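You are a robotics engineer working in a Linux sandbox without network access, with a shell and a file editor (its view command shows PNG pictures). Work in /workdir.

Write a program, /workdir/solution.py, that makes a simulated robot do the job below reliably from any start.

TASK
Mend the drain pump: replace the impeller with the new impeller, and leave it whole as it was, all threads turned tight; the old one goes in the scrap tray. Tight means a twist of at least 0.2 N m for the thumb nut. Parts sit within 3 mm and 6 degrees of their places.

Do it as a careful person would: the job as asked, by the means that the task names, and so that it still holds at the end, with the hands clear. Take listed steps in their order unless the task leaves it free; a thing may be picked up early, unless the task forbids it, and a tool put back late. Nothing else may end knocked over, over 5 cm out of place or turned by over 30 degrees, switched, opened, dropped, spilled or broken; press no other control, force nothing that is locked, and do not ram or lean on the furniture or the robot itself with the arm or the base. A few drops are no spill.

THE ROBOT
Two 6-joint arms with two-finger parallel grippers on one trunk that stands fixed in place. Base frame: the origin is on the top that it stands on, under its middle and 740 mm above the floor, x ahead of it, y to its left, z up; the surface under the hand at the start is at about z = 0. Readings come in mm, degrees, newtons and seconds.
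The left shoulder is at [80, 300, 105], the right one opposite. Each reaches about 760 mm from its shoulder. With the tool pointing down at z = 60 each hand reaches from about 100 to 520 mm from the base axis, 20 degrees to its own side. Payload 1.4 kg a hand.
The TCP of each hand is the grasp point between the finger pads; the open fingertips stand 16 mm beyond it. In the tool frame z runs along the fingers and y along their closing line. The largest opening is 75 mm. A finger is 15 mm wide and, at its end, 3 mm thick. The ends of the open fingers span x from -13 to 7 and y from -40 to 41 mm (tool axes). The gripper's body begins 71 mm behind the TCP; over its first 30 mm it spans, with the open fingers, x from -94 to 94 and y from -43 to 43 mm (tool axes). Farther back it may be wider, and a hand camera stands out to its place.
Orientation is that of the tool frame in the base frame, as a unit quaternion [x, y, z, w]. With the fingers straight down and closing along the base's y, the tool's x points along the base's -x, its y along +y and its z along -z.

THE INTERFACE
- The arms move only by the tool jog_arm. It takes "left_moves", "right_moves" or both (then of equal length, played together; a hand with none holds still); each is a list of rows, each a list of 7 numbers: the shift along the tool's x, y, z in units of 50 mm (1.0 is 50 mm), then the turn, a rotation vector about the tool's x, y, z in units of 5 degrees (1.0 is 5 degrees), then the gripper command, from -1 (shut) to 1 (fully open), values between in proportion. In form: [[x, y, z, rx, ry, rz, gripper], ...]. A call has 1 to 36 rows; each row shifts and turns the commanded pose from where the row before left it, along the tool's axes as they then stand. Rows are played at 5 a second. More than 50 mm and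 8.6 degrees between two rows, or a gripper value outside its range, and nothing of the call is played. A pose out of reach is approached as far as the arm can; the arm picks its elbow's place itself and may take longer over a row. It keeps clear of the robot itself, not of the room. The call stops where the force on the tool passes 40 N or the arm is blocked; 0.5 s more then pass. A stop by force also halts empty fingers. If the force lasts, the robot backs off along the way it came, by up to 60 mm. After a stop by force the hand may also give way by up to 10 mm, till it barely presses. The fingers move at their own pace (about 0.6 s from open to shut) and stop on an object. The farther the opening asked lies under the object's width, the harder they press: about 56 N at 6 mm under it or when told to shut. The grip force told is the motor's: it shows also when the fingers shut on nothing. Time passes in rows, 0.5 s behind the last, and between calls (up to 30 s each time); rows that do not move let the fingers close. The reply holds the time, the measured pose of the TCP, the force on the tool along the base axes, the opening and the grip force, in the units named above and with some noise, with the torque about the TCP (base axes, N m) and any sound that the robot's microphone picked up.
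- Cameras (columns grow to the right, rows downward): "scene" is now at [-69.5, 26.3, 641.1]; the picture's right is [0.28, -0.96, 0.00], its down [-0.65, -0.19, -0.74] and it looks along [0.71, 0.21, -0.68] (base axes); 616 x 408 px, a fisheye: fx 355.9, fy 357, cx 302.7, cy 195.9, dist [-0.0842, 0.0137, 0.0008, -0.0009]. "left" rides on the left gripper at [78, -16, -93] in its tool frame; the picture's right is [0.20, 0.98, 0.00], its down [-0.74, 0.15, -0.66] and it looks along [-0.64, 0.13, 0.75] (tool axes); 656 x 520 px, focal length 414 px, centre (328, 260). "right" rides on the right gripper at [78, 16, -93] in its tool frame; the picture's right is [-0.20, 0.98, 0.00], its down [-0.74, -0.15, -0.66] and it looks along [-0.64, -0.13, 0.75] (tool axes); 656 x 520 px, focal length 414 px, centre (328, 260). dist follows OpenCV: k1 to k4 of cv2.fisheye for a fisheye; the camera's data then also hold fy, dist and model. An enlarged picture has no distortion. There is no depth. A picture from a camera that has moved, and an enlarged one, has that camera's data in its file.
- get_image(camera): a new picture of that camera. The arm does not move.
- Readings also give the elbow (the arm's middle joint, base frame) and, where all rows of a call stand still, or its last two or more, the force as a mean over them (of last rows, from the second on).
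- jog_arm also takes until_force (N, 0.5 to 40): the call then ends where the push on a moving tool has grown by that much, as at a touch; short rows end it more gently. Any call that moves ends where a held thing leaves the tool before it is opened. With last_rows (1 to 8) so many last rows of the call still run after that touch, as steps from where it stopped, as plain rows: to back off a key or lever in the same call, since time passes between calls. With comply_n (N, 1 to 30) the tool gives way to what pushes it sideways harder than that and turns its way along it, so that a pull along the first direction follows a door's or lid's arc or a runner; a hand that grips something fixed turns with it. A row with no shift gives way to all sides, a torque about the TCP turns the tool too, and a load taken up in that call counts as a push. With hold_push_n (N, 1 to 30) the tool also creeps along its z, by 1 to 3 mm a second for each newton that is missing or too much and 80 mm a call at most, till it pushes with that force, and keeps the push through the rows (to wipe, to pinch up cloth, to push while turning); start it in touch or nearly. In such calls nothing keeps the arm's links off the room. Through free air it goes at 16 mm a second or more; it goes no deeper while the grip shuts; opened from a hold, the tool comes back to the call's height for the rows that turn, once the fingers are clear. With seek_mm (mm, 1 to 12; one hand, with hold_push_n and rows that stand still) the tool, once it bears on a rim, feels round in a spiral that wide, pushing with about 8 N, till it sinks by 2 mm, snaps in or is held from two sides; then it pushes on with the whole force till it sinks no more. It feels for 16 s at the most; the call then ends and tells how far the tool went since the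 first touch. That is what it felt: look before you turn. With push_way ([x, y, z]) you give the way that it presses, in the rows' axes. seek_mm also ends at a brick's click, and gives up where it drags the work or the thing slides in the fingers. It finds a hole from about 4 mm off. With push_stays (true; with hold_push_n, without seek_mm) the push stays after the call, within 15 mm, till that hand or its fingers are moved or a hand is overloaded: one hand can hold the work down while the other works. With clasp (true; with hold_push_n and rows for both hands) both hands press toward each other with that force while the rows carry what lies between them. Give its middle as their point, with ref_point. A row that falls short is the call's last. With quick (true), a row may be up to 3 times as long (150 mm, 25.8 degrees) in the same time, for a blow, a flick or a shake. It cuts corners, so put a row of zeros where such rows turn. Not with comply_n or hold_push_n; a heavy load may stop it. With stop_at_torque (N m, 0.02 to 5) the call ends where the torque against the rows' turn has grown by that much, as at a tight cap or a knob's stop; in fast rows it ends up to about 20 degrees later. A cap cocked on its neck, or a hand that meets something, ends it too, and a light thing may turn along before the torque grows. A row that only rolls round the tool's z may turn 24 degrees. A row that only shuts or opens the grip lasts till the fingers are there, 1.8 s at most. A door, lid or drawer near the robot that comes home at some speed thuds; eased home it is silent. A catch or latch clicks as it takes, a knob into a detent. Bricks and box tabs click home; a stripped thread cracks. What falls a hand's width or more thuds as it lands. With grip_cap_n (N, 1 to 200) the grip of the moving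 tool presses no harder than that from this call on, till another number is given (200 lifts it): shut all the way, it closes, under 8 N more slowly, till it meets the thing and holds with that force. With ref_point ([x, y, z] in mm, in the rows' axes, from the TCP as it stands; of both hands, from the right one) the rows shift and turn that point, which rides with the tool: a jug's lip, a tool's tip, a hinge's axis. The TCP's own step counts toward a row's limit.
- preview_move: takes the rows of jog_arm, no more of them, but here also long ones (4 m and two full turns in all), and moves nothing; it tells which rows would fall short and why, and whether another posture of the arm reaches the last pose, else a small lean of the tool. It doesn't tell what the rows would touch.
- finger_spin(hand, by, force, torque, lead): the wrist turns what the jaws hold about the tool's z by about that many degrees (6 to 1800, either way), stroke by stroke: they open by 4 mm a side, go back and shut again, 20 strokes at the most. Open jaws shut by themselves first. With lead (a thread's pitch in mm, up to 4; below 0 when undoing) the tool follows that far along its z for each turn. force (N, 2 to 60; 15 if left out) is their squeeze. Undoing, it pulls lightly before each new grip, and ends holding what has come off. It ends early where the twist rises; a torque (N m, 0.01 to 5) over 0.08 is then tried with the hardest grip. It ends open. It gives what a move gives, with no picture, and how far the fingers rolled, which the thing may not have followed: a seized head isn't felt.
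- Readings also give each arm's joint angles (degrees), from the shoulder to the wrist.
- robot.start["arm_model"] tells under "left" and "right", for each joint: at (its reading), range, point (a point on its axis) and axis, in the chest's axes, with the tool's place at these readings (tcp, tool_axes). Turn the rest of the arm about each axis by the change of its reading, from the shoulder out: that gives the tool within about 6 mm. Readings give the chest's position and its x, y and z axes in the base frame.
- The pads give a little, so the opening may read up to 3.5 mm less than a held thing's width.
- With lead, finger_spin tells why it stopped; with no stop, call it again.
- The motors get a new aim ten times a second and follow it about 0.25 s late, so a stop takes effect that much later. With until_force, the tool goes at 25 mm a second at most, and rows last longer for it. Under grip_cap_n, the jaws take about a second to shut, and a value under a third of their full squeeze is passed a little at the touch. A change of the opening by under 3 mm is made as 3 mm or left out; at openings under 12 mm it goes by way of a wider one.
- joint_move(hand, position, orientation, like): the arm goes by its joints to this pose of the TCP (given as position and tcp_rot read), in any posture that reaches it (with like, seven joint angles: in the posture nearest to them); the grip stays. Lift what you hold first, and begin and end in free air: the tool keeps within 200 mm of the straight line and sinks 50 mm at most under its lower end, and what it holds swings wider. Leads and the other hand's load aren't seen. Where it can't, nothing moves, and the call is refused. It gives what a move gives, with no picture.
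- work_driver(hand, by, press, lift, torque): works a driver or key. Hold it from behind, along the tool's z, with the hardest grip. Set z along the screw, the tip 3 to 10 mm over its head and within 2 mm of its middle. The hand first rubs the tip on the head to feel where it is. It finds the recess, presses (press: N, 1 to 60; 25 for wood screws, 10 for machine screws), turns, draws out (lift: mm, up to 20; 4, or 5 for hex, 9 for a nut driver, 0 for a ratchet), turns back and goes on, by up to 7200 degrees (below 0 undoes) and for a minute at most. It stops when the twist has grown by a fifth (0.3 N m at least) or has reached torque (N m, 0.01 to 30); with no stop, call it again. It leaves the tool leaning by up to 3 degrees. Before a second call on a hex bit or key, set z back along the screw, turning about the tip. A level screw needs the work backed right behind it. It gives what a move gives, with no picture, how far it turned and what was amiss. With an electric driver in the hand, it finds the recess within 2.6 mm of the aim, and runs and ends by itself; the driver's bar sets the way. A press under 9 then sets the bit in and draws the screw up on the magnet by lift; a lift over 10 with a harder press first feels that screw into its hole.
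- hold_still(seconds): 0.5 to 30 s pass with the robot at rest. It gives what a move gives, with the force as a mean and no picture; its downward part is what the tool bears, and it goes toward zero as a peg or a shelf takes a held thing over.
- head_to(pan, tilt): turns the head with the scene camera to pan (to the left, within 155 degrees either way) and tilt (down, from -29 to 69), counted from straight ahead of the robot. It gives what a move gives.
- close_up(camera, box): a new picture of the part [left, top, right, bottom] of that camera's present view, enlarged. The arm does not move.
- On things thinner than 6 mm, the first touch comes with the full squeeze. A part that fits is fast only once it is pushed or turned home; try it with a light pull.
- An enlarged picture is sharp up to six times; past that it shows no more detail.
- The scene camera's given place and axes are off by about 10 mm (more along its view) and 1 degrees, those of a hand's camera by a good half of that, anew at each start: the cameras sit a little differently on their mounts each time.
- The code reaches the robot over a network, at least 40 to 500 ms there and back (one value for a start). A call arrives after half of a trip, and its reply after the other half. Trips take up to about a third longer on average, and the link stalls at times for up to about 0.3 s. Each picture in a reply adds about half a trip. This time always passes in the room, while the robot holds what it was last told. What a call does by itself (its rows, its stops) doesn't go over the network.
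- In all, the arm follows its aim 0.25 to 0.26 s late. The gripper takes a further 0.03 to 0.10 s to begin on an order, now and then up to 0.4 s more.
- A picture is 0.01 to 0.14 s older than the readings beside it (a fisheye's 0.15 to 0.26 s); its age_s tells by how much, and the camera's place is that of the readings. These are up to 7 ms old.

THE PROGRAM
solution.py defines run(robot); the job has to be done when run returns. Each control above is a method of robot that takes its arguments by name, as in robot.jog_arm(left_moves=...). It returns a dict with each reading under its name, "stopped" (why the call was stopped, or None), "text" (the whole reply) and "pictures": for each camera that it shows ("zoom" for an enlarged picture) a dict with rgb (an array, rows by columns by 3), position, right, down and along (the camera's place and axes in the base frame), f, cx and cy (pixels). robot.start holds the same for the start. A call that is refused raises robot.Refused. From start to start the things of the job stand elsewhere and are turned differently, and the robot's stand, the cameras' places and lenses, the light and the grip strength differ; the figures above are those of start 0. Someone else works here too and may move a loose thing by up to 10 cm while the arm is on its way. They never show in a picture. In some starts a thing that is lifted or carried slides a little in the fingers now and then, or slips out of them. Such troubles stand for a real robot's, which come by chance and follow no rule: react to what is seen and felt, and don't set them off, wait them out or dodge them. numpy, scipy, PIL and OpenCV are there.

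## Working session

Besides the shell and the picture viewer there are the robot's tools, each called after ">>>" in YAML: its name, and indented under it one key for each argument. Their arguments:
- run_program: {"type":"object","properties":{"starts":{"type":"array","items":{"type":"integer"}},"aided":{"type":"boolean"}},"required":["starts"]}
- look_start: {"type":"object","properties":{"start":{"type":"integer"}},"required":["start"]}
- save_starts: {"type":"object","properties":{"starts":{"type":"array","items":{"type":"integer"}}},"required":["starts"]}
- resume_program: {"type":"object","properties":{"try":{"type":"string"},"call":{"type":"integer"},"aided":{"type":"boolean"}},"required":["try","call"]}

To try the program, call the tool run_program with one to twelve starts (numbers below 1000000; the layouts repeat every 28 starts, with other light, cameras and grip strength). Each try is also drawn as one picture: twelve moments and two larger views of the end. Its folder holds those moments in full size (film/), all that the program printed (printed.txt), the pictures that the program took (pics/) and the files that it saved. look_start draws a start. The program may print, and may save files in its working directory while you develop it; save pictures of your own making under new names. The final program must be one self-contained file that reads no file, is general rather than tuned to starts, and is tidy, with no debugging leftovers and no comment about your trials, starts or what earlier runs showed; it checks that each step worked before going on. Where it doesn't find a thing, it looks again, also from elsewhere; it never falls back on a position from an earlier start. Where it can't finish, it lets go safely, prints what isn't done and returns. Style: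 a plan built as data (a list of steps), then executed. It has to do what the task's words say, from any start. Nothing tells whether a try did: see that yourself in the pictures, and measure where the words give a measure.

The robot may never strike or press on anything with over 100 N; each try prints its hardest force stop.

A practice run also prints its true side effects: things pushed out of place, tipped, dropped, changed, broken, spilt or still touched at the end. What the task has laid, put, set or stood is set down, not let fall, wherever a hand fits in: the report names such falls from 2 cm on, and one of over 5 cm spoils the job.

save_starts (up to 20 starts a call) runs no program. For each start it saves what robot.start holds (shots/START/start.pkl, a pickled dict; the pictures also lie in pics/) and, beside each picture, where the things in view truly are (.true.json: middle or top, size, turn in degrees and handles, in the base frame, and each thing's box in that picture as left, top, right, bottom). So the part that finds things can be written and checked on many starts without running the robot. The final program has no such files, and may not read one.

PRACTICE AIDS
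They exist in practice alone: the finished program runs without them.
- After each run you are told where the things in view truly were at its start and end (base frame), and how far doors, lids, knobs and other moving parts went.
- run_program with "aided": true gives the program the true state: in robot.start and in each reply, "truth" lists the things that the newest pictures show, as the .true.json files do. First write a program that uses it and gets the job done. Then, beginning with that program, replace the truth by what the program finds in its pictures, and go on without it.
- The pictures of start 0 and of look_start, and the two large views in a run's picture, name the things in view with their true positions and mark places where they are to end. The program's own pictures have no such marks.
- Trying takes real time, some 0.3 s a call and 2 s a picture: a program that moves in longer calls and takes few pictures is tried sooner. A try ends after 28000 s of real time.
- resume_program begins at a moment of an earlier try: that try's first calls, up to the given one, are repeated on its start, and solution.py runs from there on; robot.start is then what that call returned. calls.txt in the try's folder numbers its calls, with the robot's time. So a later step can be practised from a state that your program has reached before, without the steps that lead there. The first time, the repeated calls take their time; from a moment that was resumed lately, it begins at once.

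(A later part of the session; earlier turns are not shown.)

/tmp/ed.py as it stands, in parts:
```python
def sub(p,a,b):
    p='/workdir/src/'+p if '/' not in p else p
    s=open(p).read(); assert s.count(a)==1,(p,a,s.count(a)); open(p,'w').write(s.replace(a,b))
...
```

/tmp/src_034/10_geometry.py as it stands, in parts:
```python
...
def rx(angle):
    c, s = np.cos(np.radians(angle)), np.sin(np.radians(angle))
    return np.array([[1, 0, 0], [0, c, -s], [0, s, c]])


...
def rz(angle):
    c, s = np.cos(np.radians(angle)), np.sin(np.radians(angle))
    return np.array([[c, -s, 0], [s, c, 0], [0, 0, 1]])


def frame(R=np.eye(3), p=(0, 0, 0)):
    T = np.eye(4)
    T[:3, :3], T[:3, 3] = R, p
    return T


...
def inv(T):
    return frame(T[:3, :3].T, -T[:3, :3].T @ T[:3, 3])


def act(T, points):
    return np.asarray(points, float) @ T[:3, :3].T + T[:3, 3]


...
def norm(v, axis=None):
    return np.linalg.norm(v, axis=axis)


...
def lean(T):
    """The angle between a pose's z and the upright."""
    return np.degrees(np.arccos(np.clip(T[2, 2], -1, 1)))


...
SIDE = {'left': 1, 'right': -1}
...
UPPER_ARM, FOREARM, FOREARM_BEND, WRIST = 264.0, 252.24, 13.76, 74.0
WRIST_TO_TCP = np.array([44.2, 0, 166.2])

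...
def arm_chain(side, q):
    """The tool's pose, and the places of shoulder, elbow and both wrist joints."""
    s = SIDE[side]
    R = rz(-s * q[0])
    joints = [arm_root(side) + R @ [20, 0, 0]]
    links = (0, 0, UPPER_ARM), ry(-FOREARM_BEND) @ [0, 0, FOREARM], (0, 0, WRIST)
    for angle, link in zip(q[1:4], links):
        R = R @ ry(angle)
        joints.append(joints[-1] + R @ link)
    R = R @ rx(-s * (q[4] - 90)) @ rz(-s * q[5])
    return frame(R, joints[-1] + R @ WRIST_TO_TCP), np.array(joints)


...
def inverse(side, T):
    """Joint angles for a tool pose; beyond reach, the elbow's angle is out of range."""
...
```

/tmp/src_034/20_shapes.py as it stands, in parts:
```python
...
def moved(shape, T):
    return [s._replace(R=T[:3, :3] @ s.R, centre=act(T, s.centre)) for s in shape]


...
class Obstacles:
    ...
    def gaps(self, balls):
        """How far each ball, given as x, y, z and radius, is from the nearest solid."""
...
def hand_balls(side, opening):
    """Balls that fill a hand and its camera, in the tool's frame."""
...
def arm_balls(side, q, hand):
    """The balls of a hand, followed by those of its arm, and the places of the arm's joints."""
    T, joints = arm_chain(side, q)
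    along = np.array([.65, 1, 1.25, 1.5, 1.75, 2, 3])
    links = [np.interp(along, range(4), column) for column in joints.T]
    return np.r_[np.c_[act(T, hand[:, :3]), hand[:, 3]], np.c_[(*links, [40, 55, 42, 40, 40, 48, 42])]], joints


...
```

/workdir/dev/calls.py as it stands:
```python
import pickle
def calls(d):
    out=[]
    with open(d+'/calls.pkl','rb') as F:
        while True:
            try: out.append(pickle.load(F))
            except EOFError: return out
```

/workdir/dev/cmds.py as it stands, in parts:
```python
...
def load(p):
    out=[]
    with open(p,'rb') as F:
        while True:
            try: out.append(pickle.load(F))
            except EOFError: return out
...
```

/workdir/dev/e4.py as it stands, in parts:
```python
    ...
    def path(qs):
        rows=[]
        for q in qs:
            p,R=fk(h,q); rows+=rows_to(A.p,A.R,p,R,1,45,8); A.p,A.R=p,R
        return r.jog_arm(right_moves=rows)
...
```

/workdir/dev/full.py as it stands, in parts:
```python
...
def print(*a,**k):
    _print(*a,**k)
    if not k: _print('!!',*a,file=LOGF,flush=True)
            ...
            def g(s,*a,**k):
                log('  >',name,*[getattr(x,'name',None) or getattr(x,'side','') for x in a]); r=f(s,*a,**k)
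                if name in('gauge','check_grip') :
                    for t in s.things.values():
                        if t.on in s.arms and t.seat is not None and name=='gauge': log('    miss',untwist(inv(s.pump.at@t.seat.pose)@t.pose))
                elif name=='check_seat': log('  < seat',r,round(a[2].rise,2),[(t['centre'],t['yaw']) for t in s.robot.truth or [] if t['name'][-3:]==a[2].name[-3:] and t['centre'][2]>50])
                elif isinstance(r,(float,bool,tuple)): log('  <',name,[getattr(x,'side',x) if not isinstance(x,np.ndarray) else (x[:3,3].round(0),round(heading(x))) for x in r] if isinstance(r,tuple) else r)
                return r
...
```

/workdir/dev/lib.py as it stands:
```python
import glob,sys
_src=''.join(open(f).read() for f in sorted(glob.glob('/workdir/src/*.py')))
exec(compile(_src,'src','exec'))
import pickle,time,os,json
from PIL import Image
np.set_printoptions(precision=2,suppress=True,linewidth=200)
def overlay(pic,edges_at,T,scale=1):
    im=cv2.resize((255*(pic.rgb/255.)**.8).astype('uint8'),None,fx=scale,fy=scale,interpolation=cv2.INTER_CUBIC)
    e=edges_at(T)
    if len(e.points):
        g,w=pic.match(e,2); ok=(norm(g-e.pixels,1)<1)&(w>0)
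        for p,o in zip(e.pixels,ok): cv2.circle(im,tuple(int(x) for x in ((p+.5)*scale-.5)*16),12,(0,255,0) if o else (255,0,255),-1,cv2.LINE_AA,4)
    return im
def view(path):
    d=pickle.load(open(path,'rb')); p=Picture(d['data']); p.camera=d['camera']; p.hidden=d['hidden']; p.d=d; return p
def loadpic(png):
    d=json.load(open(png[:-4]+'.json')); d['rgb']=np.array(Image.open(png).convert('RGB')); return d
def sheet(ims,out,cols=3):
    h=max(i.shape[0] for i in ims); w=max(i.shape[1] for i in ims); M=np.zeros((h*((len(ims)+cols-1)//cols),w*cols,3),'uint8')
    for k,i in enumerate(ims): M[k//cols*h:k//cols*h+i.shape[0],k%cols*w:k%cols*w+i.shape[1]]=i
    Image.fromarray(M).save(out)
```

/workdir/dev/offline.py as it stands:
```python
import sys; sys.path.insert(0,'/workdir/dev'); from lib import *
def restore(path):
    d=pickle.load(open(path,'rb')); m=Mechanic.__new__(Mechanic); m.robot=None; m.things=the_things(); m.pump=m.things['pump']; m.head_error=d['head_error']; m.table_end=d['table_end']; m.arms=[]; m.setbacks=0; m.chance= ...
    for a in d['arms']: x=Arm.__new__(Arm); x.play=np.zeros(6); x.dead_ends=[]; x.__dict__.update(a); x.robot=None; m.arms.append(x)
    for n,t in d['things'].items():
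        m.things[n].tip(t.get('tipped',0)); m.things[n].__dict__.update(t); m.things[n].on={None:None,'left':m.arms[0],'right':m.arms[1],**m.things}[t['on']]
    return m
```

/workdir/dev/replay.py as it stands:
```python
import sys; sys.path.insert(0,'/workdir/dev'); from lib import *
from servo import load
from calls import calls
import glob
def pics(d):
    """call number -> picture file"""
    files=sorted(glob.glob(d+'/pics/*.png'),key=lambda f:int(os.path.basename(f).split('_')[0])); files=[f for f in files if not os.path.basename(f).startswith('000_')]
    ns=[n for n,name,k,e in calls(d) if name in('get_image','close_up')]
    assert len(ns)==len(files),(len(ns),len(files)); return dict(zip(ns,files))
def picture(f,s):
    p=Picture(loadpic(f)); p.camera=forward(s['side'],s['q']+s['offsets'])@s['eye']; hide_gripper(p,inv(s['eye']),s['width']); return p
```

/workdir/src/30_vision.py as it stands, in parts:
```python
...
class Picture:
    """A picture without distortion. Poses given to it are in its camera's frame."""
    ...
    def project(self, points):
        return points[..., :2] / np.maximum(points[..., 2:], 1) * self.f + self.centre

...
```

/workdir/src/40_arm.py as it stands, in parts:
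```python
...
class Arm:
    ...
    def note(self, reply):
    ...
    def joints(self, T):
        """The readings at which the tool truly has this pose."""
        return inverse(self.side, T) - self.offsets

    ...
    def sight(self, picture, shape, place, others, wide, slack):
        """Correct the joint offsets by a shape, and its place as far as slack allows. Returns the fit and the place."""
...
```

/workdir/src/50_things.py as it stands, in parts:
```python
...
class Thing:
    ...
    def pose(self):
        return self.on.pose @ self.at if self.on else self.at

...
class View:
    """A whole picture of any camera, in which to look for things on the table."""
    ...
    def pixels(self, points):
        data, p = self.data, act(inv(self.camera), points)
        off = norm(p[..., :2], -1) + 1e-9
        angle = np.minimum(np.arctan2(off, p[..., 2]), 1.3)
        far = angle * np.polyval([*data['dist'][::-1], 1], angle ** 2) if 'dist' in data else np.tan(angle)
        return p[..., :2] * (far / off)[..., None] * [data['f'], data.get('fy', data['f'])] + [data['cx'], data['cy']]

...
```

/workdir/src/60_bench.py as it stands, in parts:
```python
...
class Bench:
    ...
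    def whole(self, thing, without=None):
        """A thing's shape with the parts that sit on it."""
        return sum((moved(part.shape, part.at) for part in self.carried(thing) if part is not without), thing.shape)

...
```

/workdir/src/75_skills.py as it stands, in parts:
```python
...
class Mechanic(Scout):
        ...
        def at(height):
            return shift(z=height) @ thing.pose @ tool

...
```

>>> run_program:
  starts: [9]
  aided: true

```text
start 9: the program ran to its end; ended at 30 s after 28 calls; force stops 0; side effects: none; picture: runs/036_start9/film.png
truly, at the start (base frame, mm): pump volute middle [100.0, -94.0, 80.0], turned 90.0 degrees; lint chamber middle [100.0, -107.0, 112.0], turned 90.0 degrees; new impeller middle [-12.0, -121.0, 12.0], turned 108.0 degrees; thumb nut middle [100.0, -146.0, 132.0], turned 90.0 degrees; thumb nut middle [100.0, -54.0, 132.0], turned 90.0 degrees; scrap top [253.0, 97.0, 4.0], turned -14.0 degrees; scrap tray middle [253.0, 97.0, 11.0], turned -14.0 degrees
truly, at the end (base frame, mm): seal ring middle [100.0, -100.0, 62.0], turned 90.0 degrees; pump volute middle [100.0, -94.0, 80.0], turned 90.0 degrees; lint chamber middle [100.0, -107.0, 112.0], turned 90.0 degrees; new impeller middle [-12.0, -121.0, 12.0], turned 108.0 degrees; thumb nut middle [100.0, -146.0, 132.0], turned 90.0 degrees; thumb nut middle [100.0, -54.0, 132.0], turned 90.0 degrees; scrap top [253.0, 97.0, 4.0], turned -14.0 degrees; scrap tray middle [253.0, 97.0, 11.0], turned -14.0 degrees
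```

```bash
cd /workdir && cat > dev/armview.py <<'EOF'
import sys; sys.path.insert(0,'/workdir/dev')
from lib import *
D=pickle.load(open('/workdir/runs/036_start9/arm.pkl','rb')); ims=[]
for e in D[int(sys.argv[1])::2]:
    p=Picture(e['zoom']); im=(255*(p.rgb/255.)**.6).astype('uint8').copy()
    hand=hand_balls(e['side'],round(e['width'])); balls,j=arm_balls(e['side'],e['q'],hand)
    for k,b in enumerate(balls):
        c=act(inv(p.camera),b[:3]); u=p.project(c)
        if b[3]>15: cv2.circle(im,tuple(u.astype(int).tolist()),int(b[3]/c[2]*p.f),(0,255,0) if k<len(hand) else (255,0,255),1,cv2.LINE_AA)
    cv2.polylines(im,[p.project(act(inv(p.camera),j)).astype(np.int32)],False,(255,255,0),1)
    ims.append(cv2.resize(im,(800,800)))
sheet(ims,'/tmp/m.png',2)
EOF
python dev/armview.py 0
```

```text
(no output)
```

View /tmp/m.png

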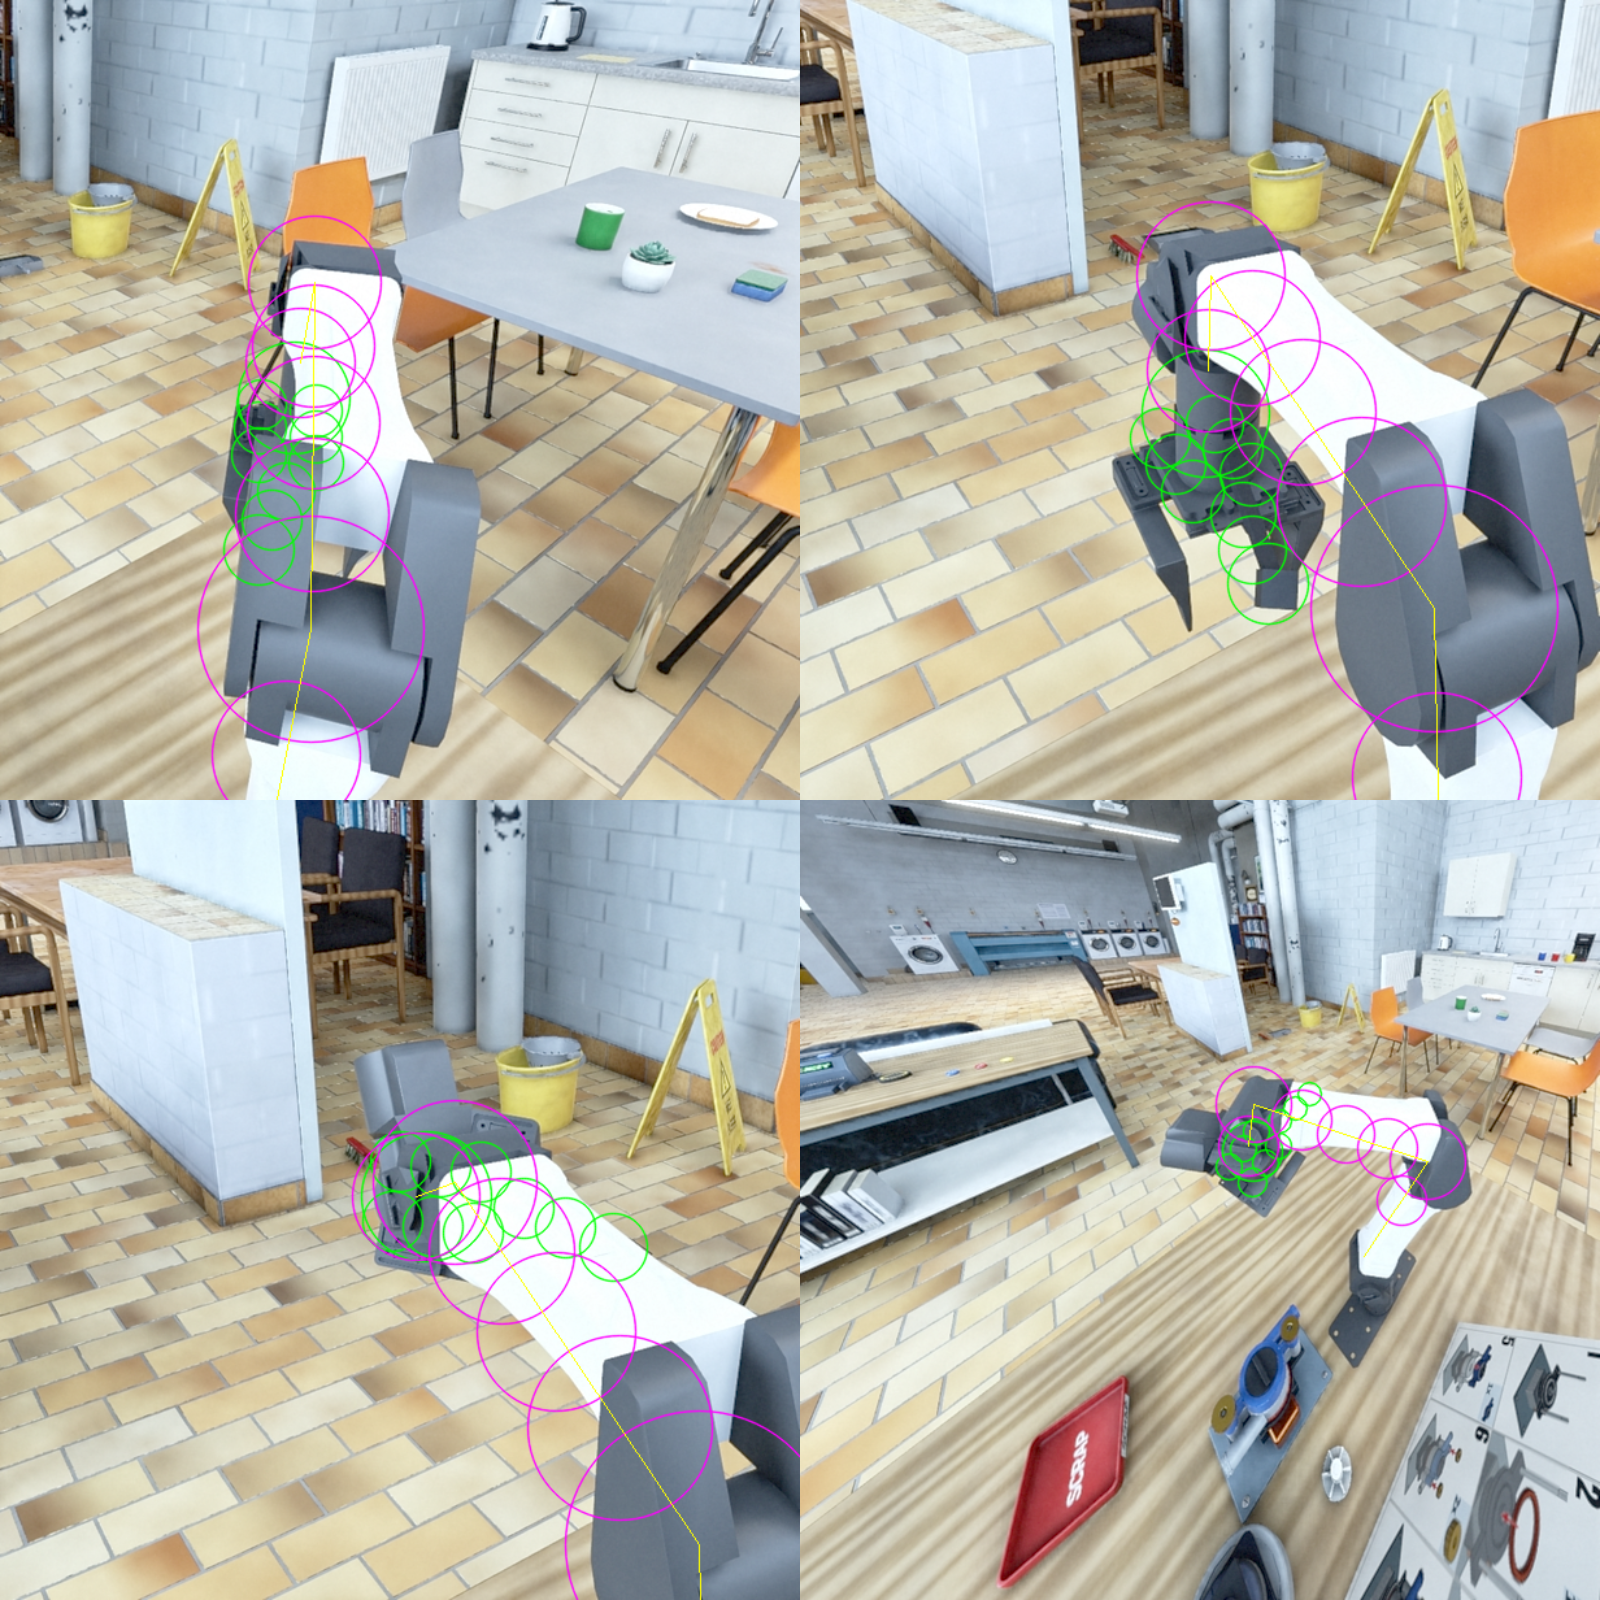

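```bash
cd /workdir && PYTHONPATH=dev python - <<'EOF'
from ed import *
f='src/10_geometry.py'
sub(f,'''"""The tool's pose, and the places of shoulder, elbow and both wrist joints."""''','''"""The tool's pose, and the places of shoulder, elbow, both wrist joints and the motor that juts out there."""''')
sub(f,'''    R = R @ rx(-s * (q[4] - 90)) @ rz(-s * q[5])
    return frame(R, joints[-1] + R @ WRIST_TO_TCP), np.array(joints)
''','''    joints.append(joints[-1] + R @ WRIST_MOTOR)
    R = R @ rx(-s * (q[4] - 90)) @ rz(-s * q[5])
    return frame(R, joints[3] + R @ WRIST_TO_TCP), np.array(joints)
''')
sub(f,"WRIST_TO_TCP = np.array([44.2, 0, 166.2])","WRIST_TO_TCP, WRIST_MOTOR = np.array([44.2, 0, 166.2]), np.array([-70, 0, 0])")
f='src/20_shapes.py'
sub(f,'''    along = np.array([.65, 1, 1.25, 1.5, 1.75, 2, 3])
    links = [np.interp(along, range(4), column) for column in joints.T]
    return np.r_[np.c_[act(T, hand[:, :3]), hand[:, 3]], np.c_[(*links, [40, 55, 42, 40, 40, 48, 42])]], joints
''','''    along, radii = [.65, 1, 1.25, 1.5, 1.75, 2, 3, 3.5, 4], [40, 55, 42, 40, 40, 48, 42, 40, 40]
    links = [np.interp(along, range(5), column) for column in joints.T]
    return np.r_[np.c_[act(T, hand[:, :3]), hand[:, 3]], np.c_[(*links, radii)]], joints
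''')
EOF
cat > dev/armview.py <<'EOF'
import sys; sys.path.insert(0,'/workdir/dev')
from lib import *
from replay import *
D=pickle.load(open('/workdir/runs/036_start9/arm.pkl','rb')); ims=[]
E=[(e['zoom'],e['side'],e['q'],e['width']) for e in (D[4],D[6])]
for s,n in ((17,569),):
    pass
for st in (0,3,5,8):
    d=pickle.load(open(f'/workdir/shots/{st}/start.pkl','rb'))
    for side in SIDE:
        q=inverse(side,frame(Rotation.from_quat(d[side+'_tcp_rot']).as_matrix(),d[side+'_position']))
        E.append((d['pictures']['scene'],side,q,75))
for data,side,q,w in E:
    v=View.__new__(View); v.data=data; v.camera=Picture(data).camera; v.size=np.array(data['rgb'].shape[1::-1])
    hand=hand_balls(side,round(w)); balls,j=arm_balls(side,q,hand)
    c=v.pixels(j[3]); R=int(170/norm(j[3]-v.camera[:3,3])*data['f']*(1.5 if data is D[6]['zoom'] else 1)); k=300/R
    if (c<20).any() or (c>v.size-20).any(): continue
    im=cv2.warpAffine((255*(data['rgb']/255.)**.6).astype('uint8'),np.array([[k,0,300-k*c[0]],[0,k,300-k*c[1]]]),(600,600),flags=cv2.INTER_CUBIC)
    for i,b in enumerate(balls):
        if b[3]<15: continue
        w=b[:3]-v.camera[:3,3]; w/=norm(w); a=np.cross(w,[0,0,1]); a/=norm(a); bb=np.cross(w,a); t=np.linspace(0,6.3,40)[:,None]
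        cv2.polylines(im,[((v.pixels(b[:3]+b[3]*(a*np.cos(t)+bb*np.sin(t)))-c)*k+300).astype(np.int32)],True,(0,255,0) if i<len(hand) else (255,0,255),1,cv2.LINE_AA)
    ims.append(im)
sheet(ims[:6],'/tmp/m.png',3)
EOF
python dev/armview.py
```

```text
(no output)
```

View /tmp/m.png

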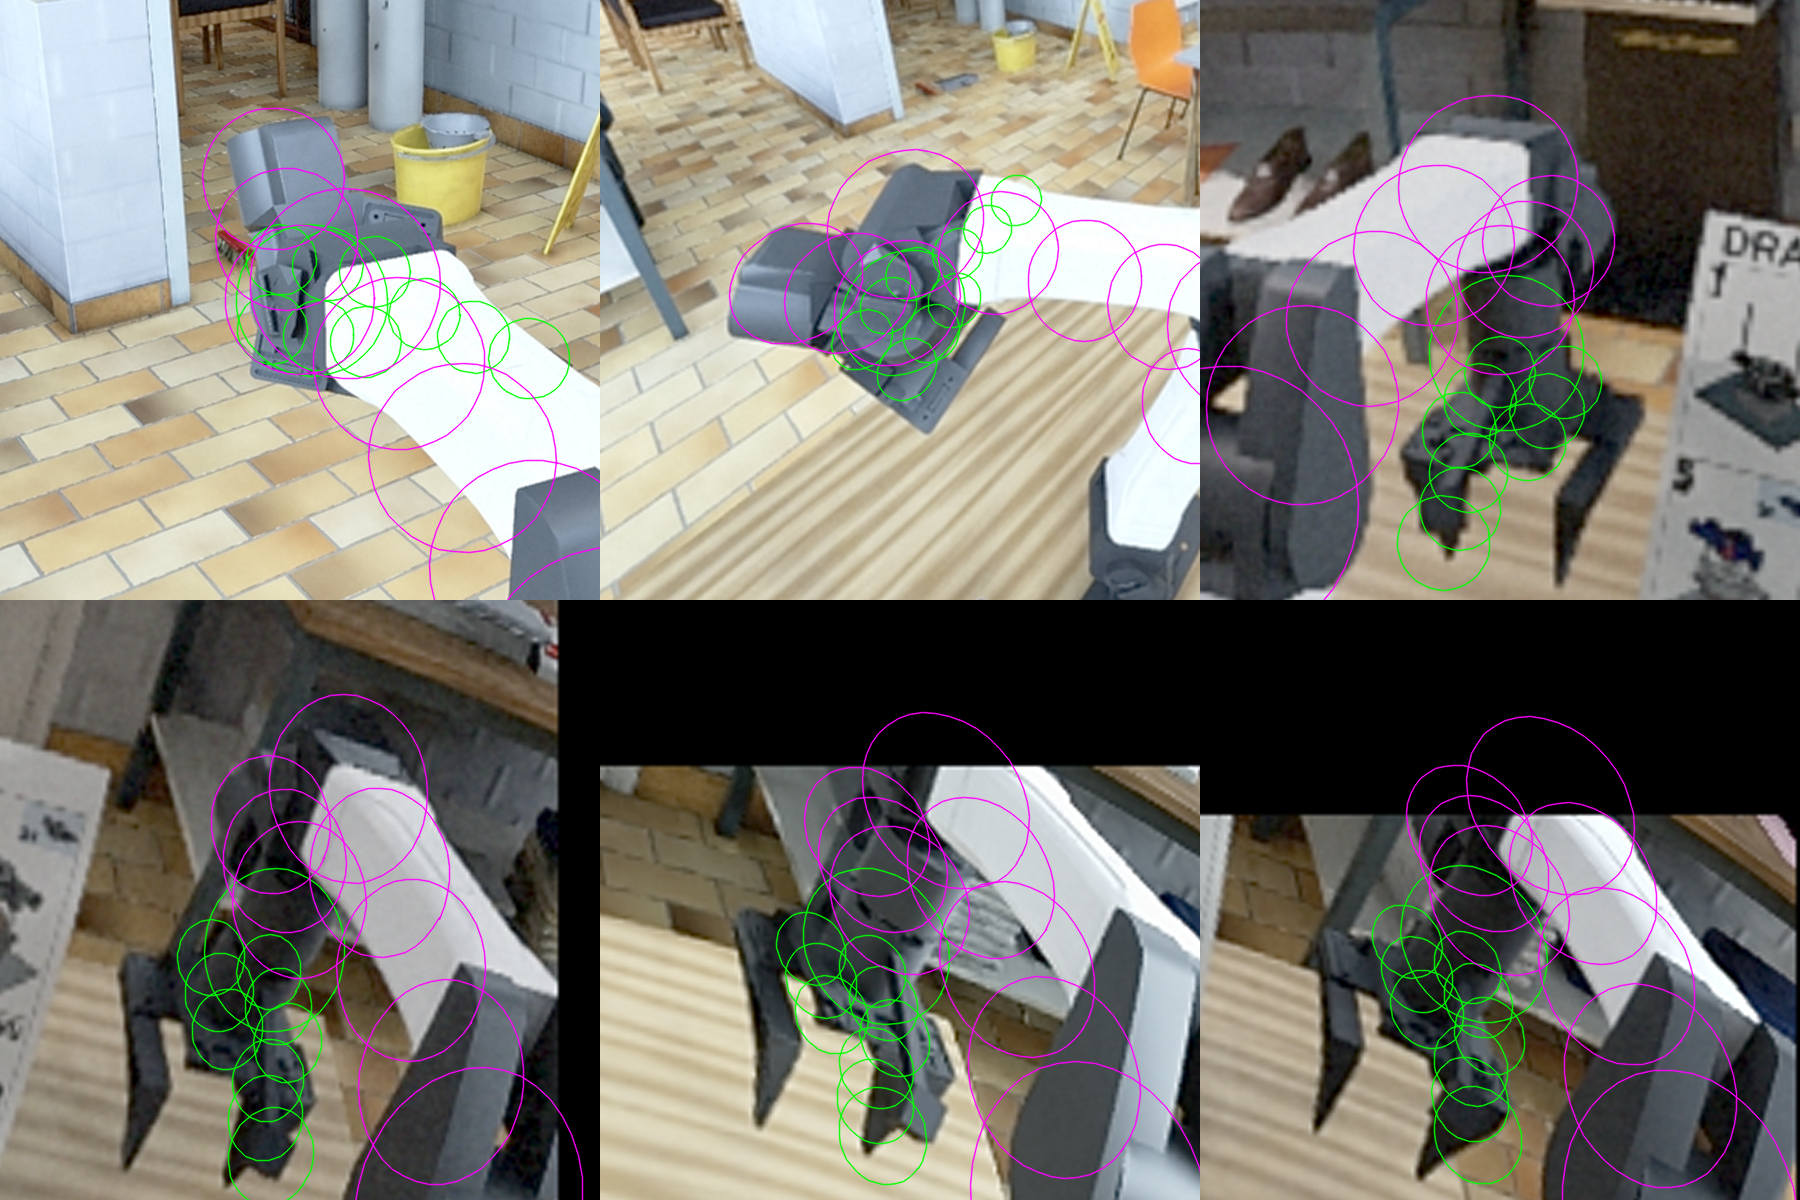

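```bash
cd /workdir && sed -i 's/if b\[3\]<15: continue/if i>=len(hand): continue/; s/R=int(170/R=int(120/; s/c=v.pixels(j\[3\])/c=v.pixels(act(forward(side,q),(-30,0,-70)))/; s/for e in (D\[4\],D\[6\])/for e in (D[2],D[4],D[6])/' dev/armview.py && python dev/armview.py; awk '/^#45[0-9] |^#46[0-6] |choose_|^!!|^====/' runs/035_start11/log.txt | awk '/^#450/,/^#466/' | cut -c1-220; echo; awk '/^#54[0-9] |^#55[0-4] |choose_righting|^!!|^====|> /' runs/035_start4/log.txt | awk '/^#540/,/^#554/' | cut -c1-260
```

```text
#450 get_image {'camera': 'left'}
!! stand up first thumb nut: the first thumb nut is not where it was
#451 get_image {'camera': 'left'}
#452 close_up {'camera': 'left', 'box': [173, 194, 444, 465]}
  > choose_righting first thumb nut
  < choose_righting ['right', (array([-1.,  0., 24.]), 180), 0, np.float64(55.5)]
#453 t961.8 jog_ar l n36 [300.3, 336.6, 176.9] F [1.5, -1.6, 1.1] [-0.1, -0.12, 0.03] w 42.0 0.0 
#454 t963.4 jog_ar l n4 [223.5, 396.1, 148.5] F [1.5, -1.1, 1.5] [0.08, -0.09, 0.03] w 42.0 0.2 
#455 t969.7 jog_ar r n20 [147.9, -56.5, 66.8] F [-3.6, -5.0, 1.1] [0.12, -0.22, -0.24] w 42.0 0.0 
#456 t970.7 joint_ r n0 [147.4, -57.8, 67.3] F [-0.7, -1.3, -0.5] [0.05, 0.0, -0.03] w 42.0 0.1 {'like': [59.7, 13.3, 0.0, 105.9, 69.4, 83.2, 39.1]}
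#457 get_image {'camera': 'right'}
#458 t973.1 jog_ar r n3 [128.1, -77.8, 45.6] F [-0.3, -2.4, -0.5] [0.0, -0.05, -0.04] w 42.0 0.0 
#459 get_image {'camera': 'right'}
#460 t975.7 jog_ar r n4 [131.9, -69.5, 26.4] F [-1.1, -0.6, 3.7] [-0.09, -0.06, -0.07] w 42.0 0.0  the right forearm leant on something, up to 5 N
#461 get_image {'camera': 'right'}
#462 t977.7 jog_ar r n1 [131.7, -69.6, 26.6] F [-1.7, -4.8, 2.7] [0.1, -0.08, 0.01] w 42.0 0.0  the right forearm leant on something, up to 6 N
#463 t978.7 jog_ar r n1 [131.5, -68.7, 26.9] F [-1.1, -3.3, 3.4] [0.1, -0.05, 0.02] w 42.0 0.0  the right forearm leant on something, up to 7 N
#464 t979.6 jog_ar r n1 [132.1, -69.9, 27.7] F [-3.0, -3.8, 4.1] [0.05, -0.08, 0.0] w 42.0 0.0  the right forearm leant on something, up to 7 N
#465 t980.8 jog_ar r n1 [132.1, -69.3, 28.7] F [-3.4, -6.4, 3.0] [0.17, -0.06, 0.0] w 42.0 0.0  the right forearm leant on something, up to 8 N
#466 t982.5 jog_ar r n1 [132.6, -69.4, 29.2] F [-0.5, -2.2, 5.2] [0.03, -0.02, 0.01] w 24.1 51.6  the right forearm leant on something, up to 7 N

#540 t1240.3 jog_ar r n4 [151.3, -132.3, 76.7] F [5.4, 3.8, -0.2] [-0.13, 0.05, 0.04] w 24.5 55.3 
#541 t1241.1 jog_ar r n1 [150.4, -132.5, 73.2] F [-3.6, 0.7, 0.9] [-0.07, 0.0, 0.01] w 24.5 54.8 
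#542 t1241.9 jog_ar r n1 [151.8, -131.9, 69.3] F [0.4, 0.9, 2.0] [-0.03, 0.06, -0.03] w 24.5 55.0 
#543 t1242.7 jog_ar r n1 [150.3, -132.7, 58.4] F [-2.3, 1.0, 1.4] [-0.03, 0.12, -0.04] w 24.5 54.7 
#544 t1243.6 jog_ar r n1 [149.9, -132.7, 48.1] F [-0.7, 0.3, 1.4] [-0.07, 0.1, 0.0] w 24.5 55.5 
#545 t1244.4 jog_ar r n1 [150.5, -132.5, 38.9] F [-0.8, 1.0, 2.4] [-0.05, 0.06, -0.04] w 24.5 55.0 
#546 t1245.2 jog_ar r n1 [151.9, -131.3, 35.4] F [-1.3, 0.0, -0.3] [0.02, 0.07, 0.01] w 24.5 54.8 
#547 t1246.0 jog_ar r n1 [149.5, -132.0, 30.4] F [-0.6, -0.8, 1.7] [0.01, 0.05, 0.04] w 24.5 55.3 
#548 t1246.8 jog_ar r n1 [151.4, -131.0, 27.5] F [-4.8, -1.3, 1.9] [-0.07, -0.17, -0.06] w 24.5 54.8 
#549 t1247.6 jog_ar r n1 [151.5, -131.1, 27.3] F [1.4, 0.9, 6.3] [-0.4, -0.54, 0.13] w 24.5 55.2 
#550 t1248.4 jog_ar r n1 [151.6, -131.1, 27.1] F [-1.0, -0.2, 9.5] [-0.51, -0.98, 0.07] w 24.5 55.3 
  > let_go first thumb nut 
#551 t1249.2 jog_ar r n1 [151.7, -131.2, 27.7] F [-1.2, 0.5, -1.6] [0.02, -0.03, 0.01] w 24.5 55.0 
#552 t1250.3 jog_ar r n1 [151.1, -131.0, 28.7] F [0.2, 0.9, 0.9] [-0.21, -0.37, 0.1] w 42.5 0.0 
#553 t1251.9 jog_ar r n5 [149.1, -132.6, 82.4] F [-0.5, 0.3, -2.5] [0.0, -0.11, 0.02] w 42.5 0.0 
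#554 get_image {'camera': 'right'}
```

View /tmp/m.png

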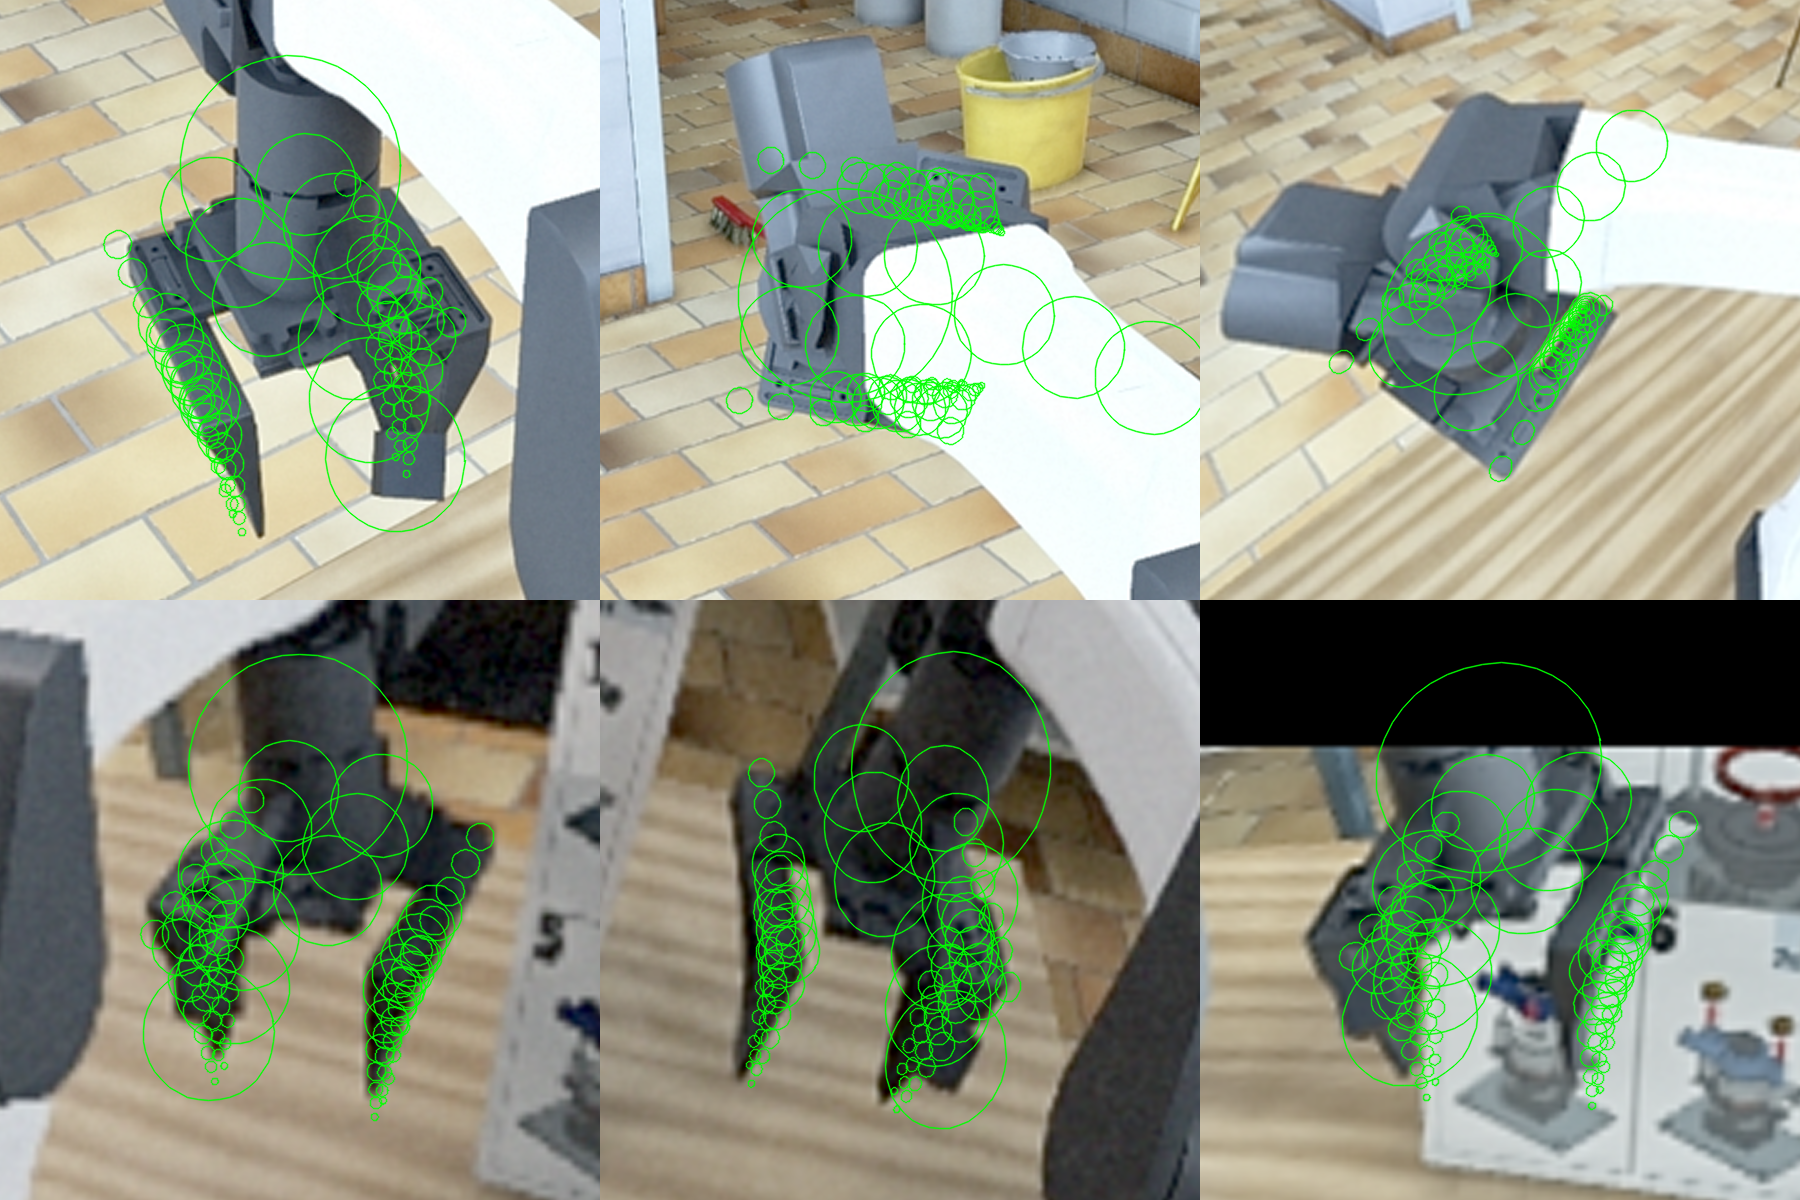

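```bash
cd /workdir && grep -c "leant on" runs/03[1-5]*/log.txt | grep -v ":0"; cat > /tmp/a.py <<'EOF'
import sys,glob; sys.path.insert(0,'/workdir/dev')
from offline import *
from calls import calls
def allof(f):
    out=[]
    with open(f,'rb') as F:
        while True:
            try: out.append(pickle.load(F))
            except EOFError: return out
for run,ns in (('035_start17',(526,527,535)),('035_start11',(458,460,464)),('035_start4',(546,548,550))):
    d='runs/'+run; m=restore(d+'/step99.pkl'); C={n:e for n,_,_,e in calls(d)}; S=allof(d+'/sight.pkl'); arm=m.arms[1]
    for n in ns:
        last=max(k for k in C if k<=n and 'right_position' in C[k]); arm.note(C[last]); arm.offsets=[s for s in S if s['side']=='right' and s['n']<=n][-1]['offsets']
        hand=hand_balls('right',round(arm.width)); balls,j=arm_balls('right',arm.q+arm.offsets,hand)
        out=[]
        for name in 'pump','scrap tray','leaflet':
            t=m.things[name]; g=Obstacles(moved(m.whole(t),t.at)).gaps(balls); out.append((name,round(g.min(),1),int(g.argmin()-len(hand)),hand[g.argmin()] if g.argmin()<len(hand) else ''))
        print(run,n,out,m.things['scrap tray'].at[:2,3],round(lean(arm.pose@frame(rx(180)))))
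EOF
python /tmp/a.py; awk '/^#53[0-9] |choose_|^!!|> /' runs/035_start4/log.txt | awk '/^#530/,/^#539/' | grep -v "> choose" | cut -c1-160 | tail -22
```

```text
runs/034_start1/log.txt:9
runs/034_start3/log.txt:7
runs/035_start0/log.txt:2
runs/035_start11/log.txt:7
runs/035_start17/log.txt:2
runs/035_start4/log.txt:3
035_start17 526 [('pump', np.float64(157.8), 6, ''), ('scrap tray', np.float64(51.1), -67, array([-100. ,   40.5,  -63. ,    6. ])), ('leaflet', np.float64(3.4), 8, '')] [ 172.37 -167.23] 33
035_start17 527 [('pump', np.float64(156.0), 6, ''), ('scrap tray', np.float64(51.0), -67, array([-100. ,   40.5,  -63. ,    6. ])), ('leaflet', np.float64(0.3), 8, '')] [ 172.37 -167.23] 33
035_start17 535 [('pump', np.float64(150.9), 6, ''), ('scrap tray', np.float64(46.9), -67, array([-100. ,   40.5,  -63. ,    6. ])), ('leaflet', np.float64(-3.3), 8, '')] [ 172.37 -167.23] 33
035_start11 458 [('pump', np.float64(7.6), 8, ''), ('scrap tray', np.float64(85.6), -32, array([-36.1, -27. , -22. ,   6. ])), ('leaflet', np.float64(127.9), -68, array([-100.,  -40.,  -63.,    6.]))] [ 259.72 -215.94] 15
035_start11 460 [('pump', np.float64(-6.3), 8, ''), ('scrap tray', np.float64(80.9), -20, array([-35.18, -30.  , -36.  ,   9.  ])), ('leaflet', np.float64(116.2), -68, array([-100.,  -40.,  -63.,    6.]))] [ 259.72 -215.94] 13
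035_start11 464 [('pump', np.float64(-8.0), 8, ''), ('scrap tray', np.float64(81.0), -20, array([-35.18, -30.  , -36.  ,   9.  ])), ('leaflet', np.float64(115.9), -68, array([-100.,  -40.,  -63.,    6.]))] [ 259.72 -215.94] 13
035_start4 546 [('pump', np.float64(57.3), -39, array([-27.3,  16. , -10. ,   4. ])), ('scrap tray', np.float64(6.6), -68, array([-100.,  -31.,  -63.,    6.])), ('leaflet', np.float64(147.0), 8, '')] [ 292.45 -235.52] 36
035_start4 548 [('pump', np.float64(54.3), -39, array([-27.3,  16. , -10. ,   4. ])), ('scrap tray', np.float64(2.2), -66, array([-80., -31., -63.,   6.])), ('leaflet', np.float64(143.4), 8, '')] [ 292.45 -235.52] 36
035_start4 550 [('pump', np.float64(54.4), -39, array([-27.3,  16. , -10. ,   4. ])), ('scrap tray', np.float64(1.8), -66, array([-80., -31., -63.,   6.])), ('leaflet', np.float64(143.1), 8, '')] [ 292.45 -235.52] 36
#530 t1222.3 jog_ar r n4 [134.5, -131.8, 24.1] F [-0.5, -0.7, 2.9] [-0.08, 0.01, 0.01] w 42.8 0.1 
#531 get_image {'camera': 'right'}
#532 t1223.5 jog_ar r n1 [133.8, -129.7, 25.6] F [-0.4, 3.2, -1.1] [-0.08, -0.03, 0.02] w 42.8 0.0 
#533 t1224.5 jog_ar r n1 [133.7, -128.7, 26.3] F [-0.4, 0.6, -0.6] [-0.02, -0.03, -0.03] w 24.5 55.7 
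#534 t1225.3 jog_ar r n1 [133.9, -130.9, 34.8] F [1.5, 0.1, -4.5] [0.02, 0.02, 0.04] w 24.5 54.8 
  > lift_off right first thumb nut 
#535 t1227.1 jog_ar r n6 [134.7, -132.1, 81.8] F [-0.2, -1.1, -3.3] [0.02, -0.05, -0.03] w 24.5 55.0 
#536 get_image {'camera': 'right'}
  < choose_spin [np.float64(16.014327591871062), (array([ 150., -130.,    0.]), 180)]
  < choose_spin [np.float64(15.3893043796064), (array([ 170., -150.,    0.]), 180)]
  < choose_spin [np.float64(74.37706005123616), (array([ 350., -390.,    0.]), 60)]
  > carry first thumb nut 
#537 t1236.1 jog_ar r n23 [151.5, -129.8, 83.5] F [-6.6, -3.5, -2.5] [-0.04, -0.15, -0.03] w 24.5 55.4 
#538 t1236.9 joint_ r n0 [151.4, -129.8, 83.1] F [-0.2, 0.2, -0.9] [-0.02, 0.06, -0.06] w 24.5 55.0 {'like': [40.0, 4.6, 0.0, 117.5, 75.2, 73.7, 35.9]}
  > set_down first thumb nut 
#539 get_image {'camera': 'right'}
```

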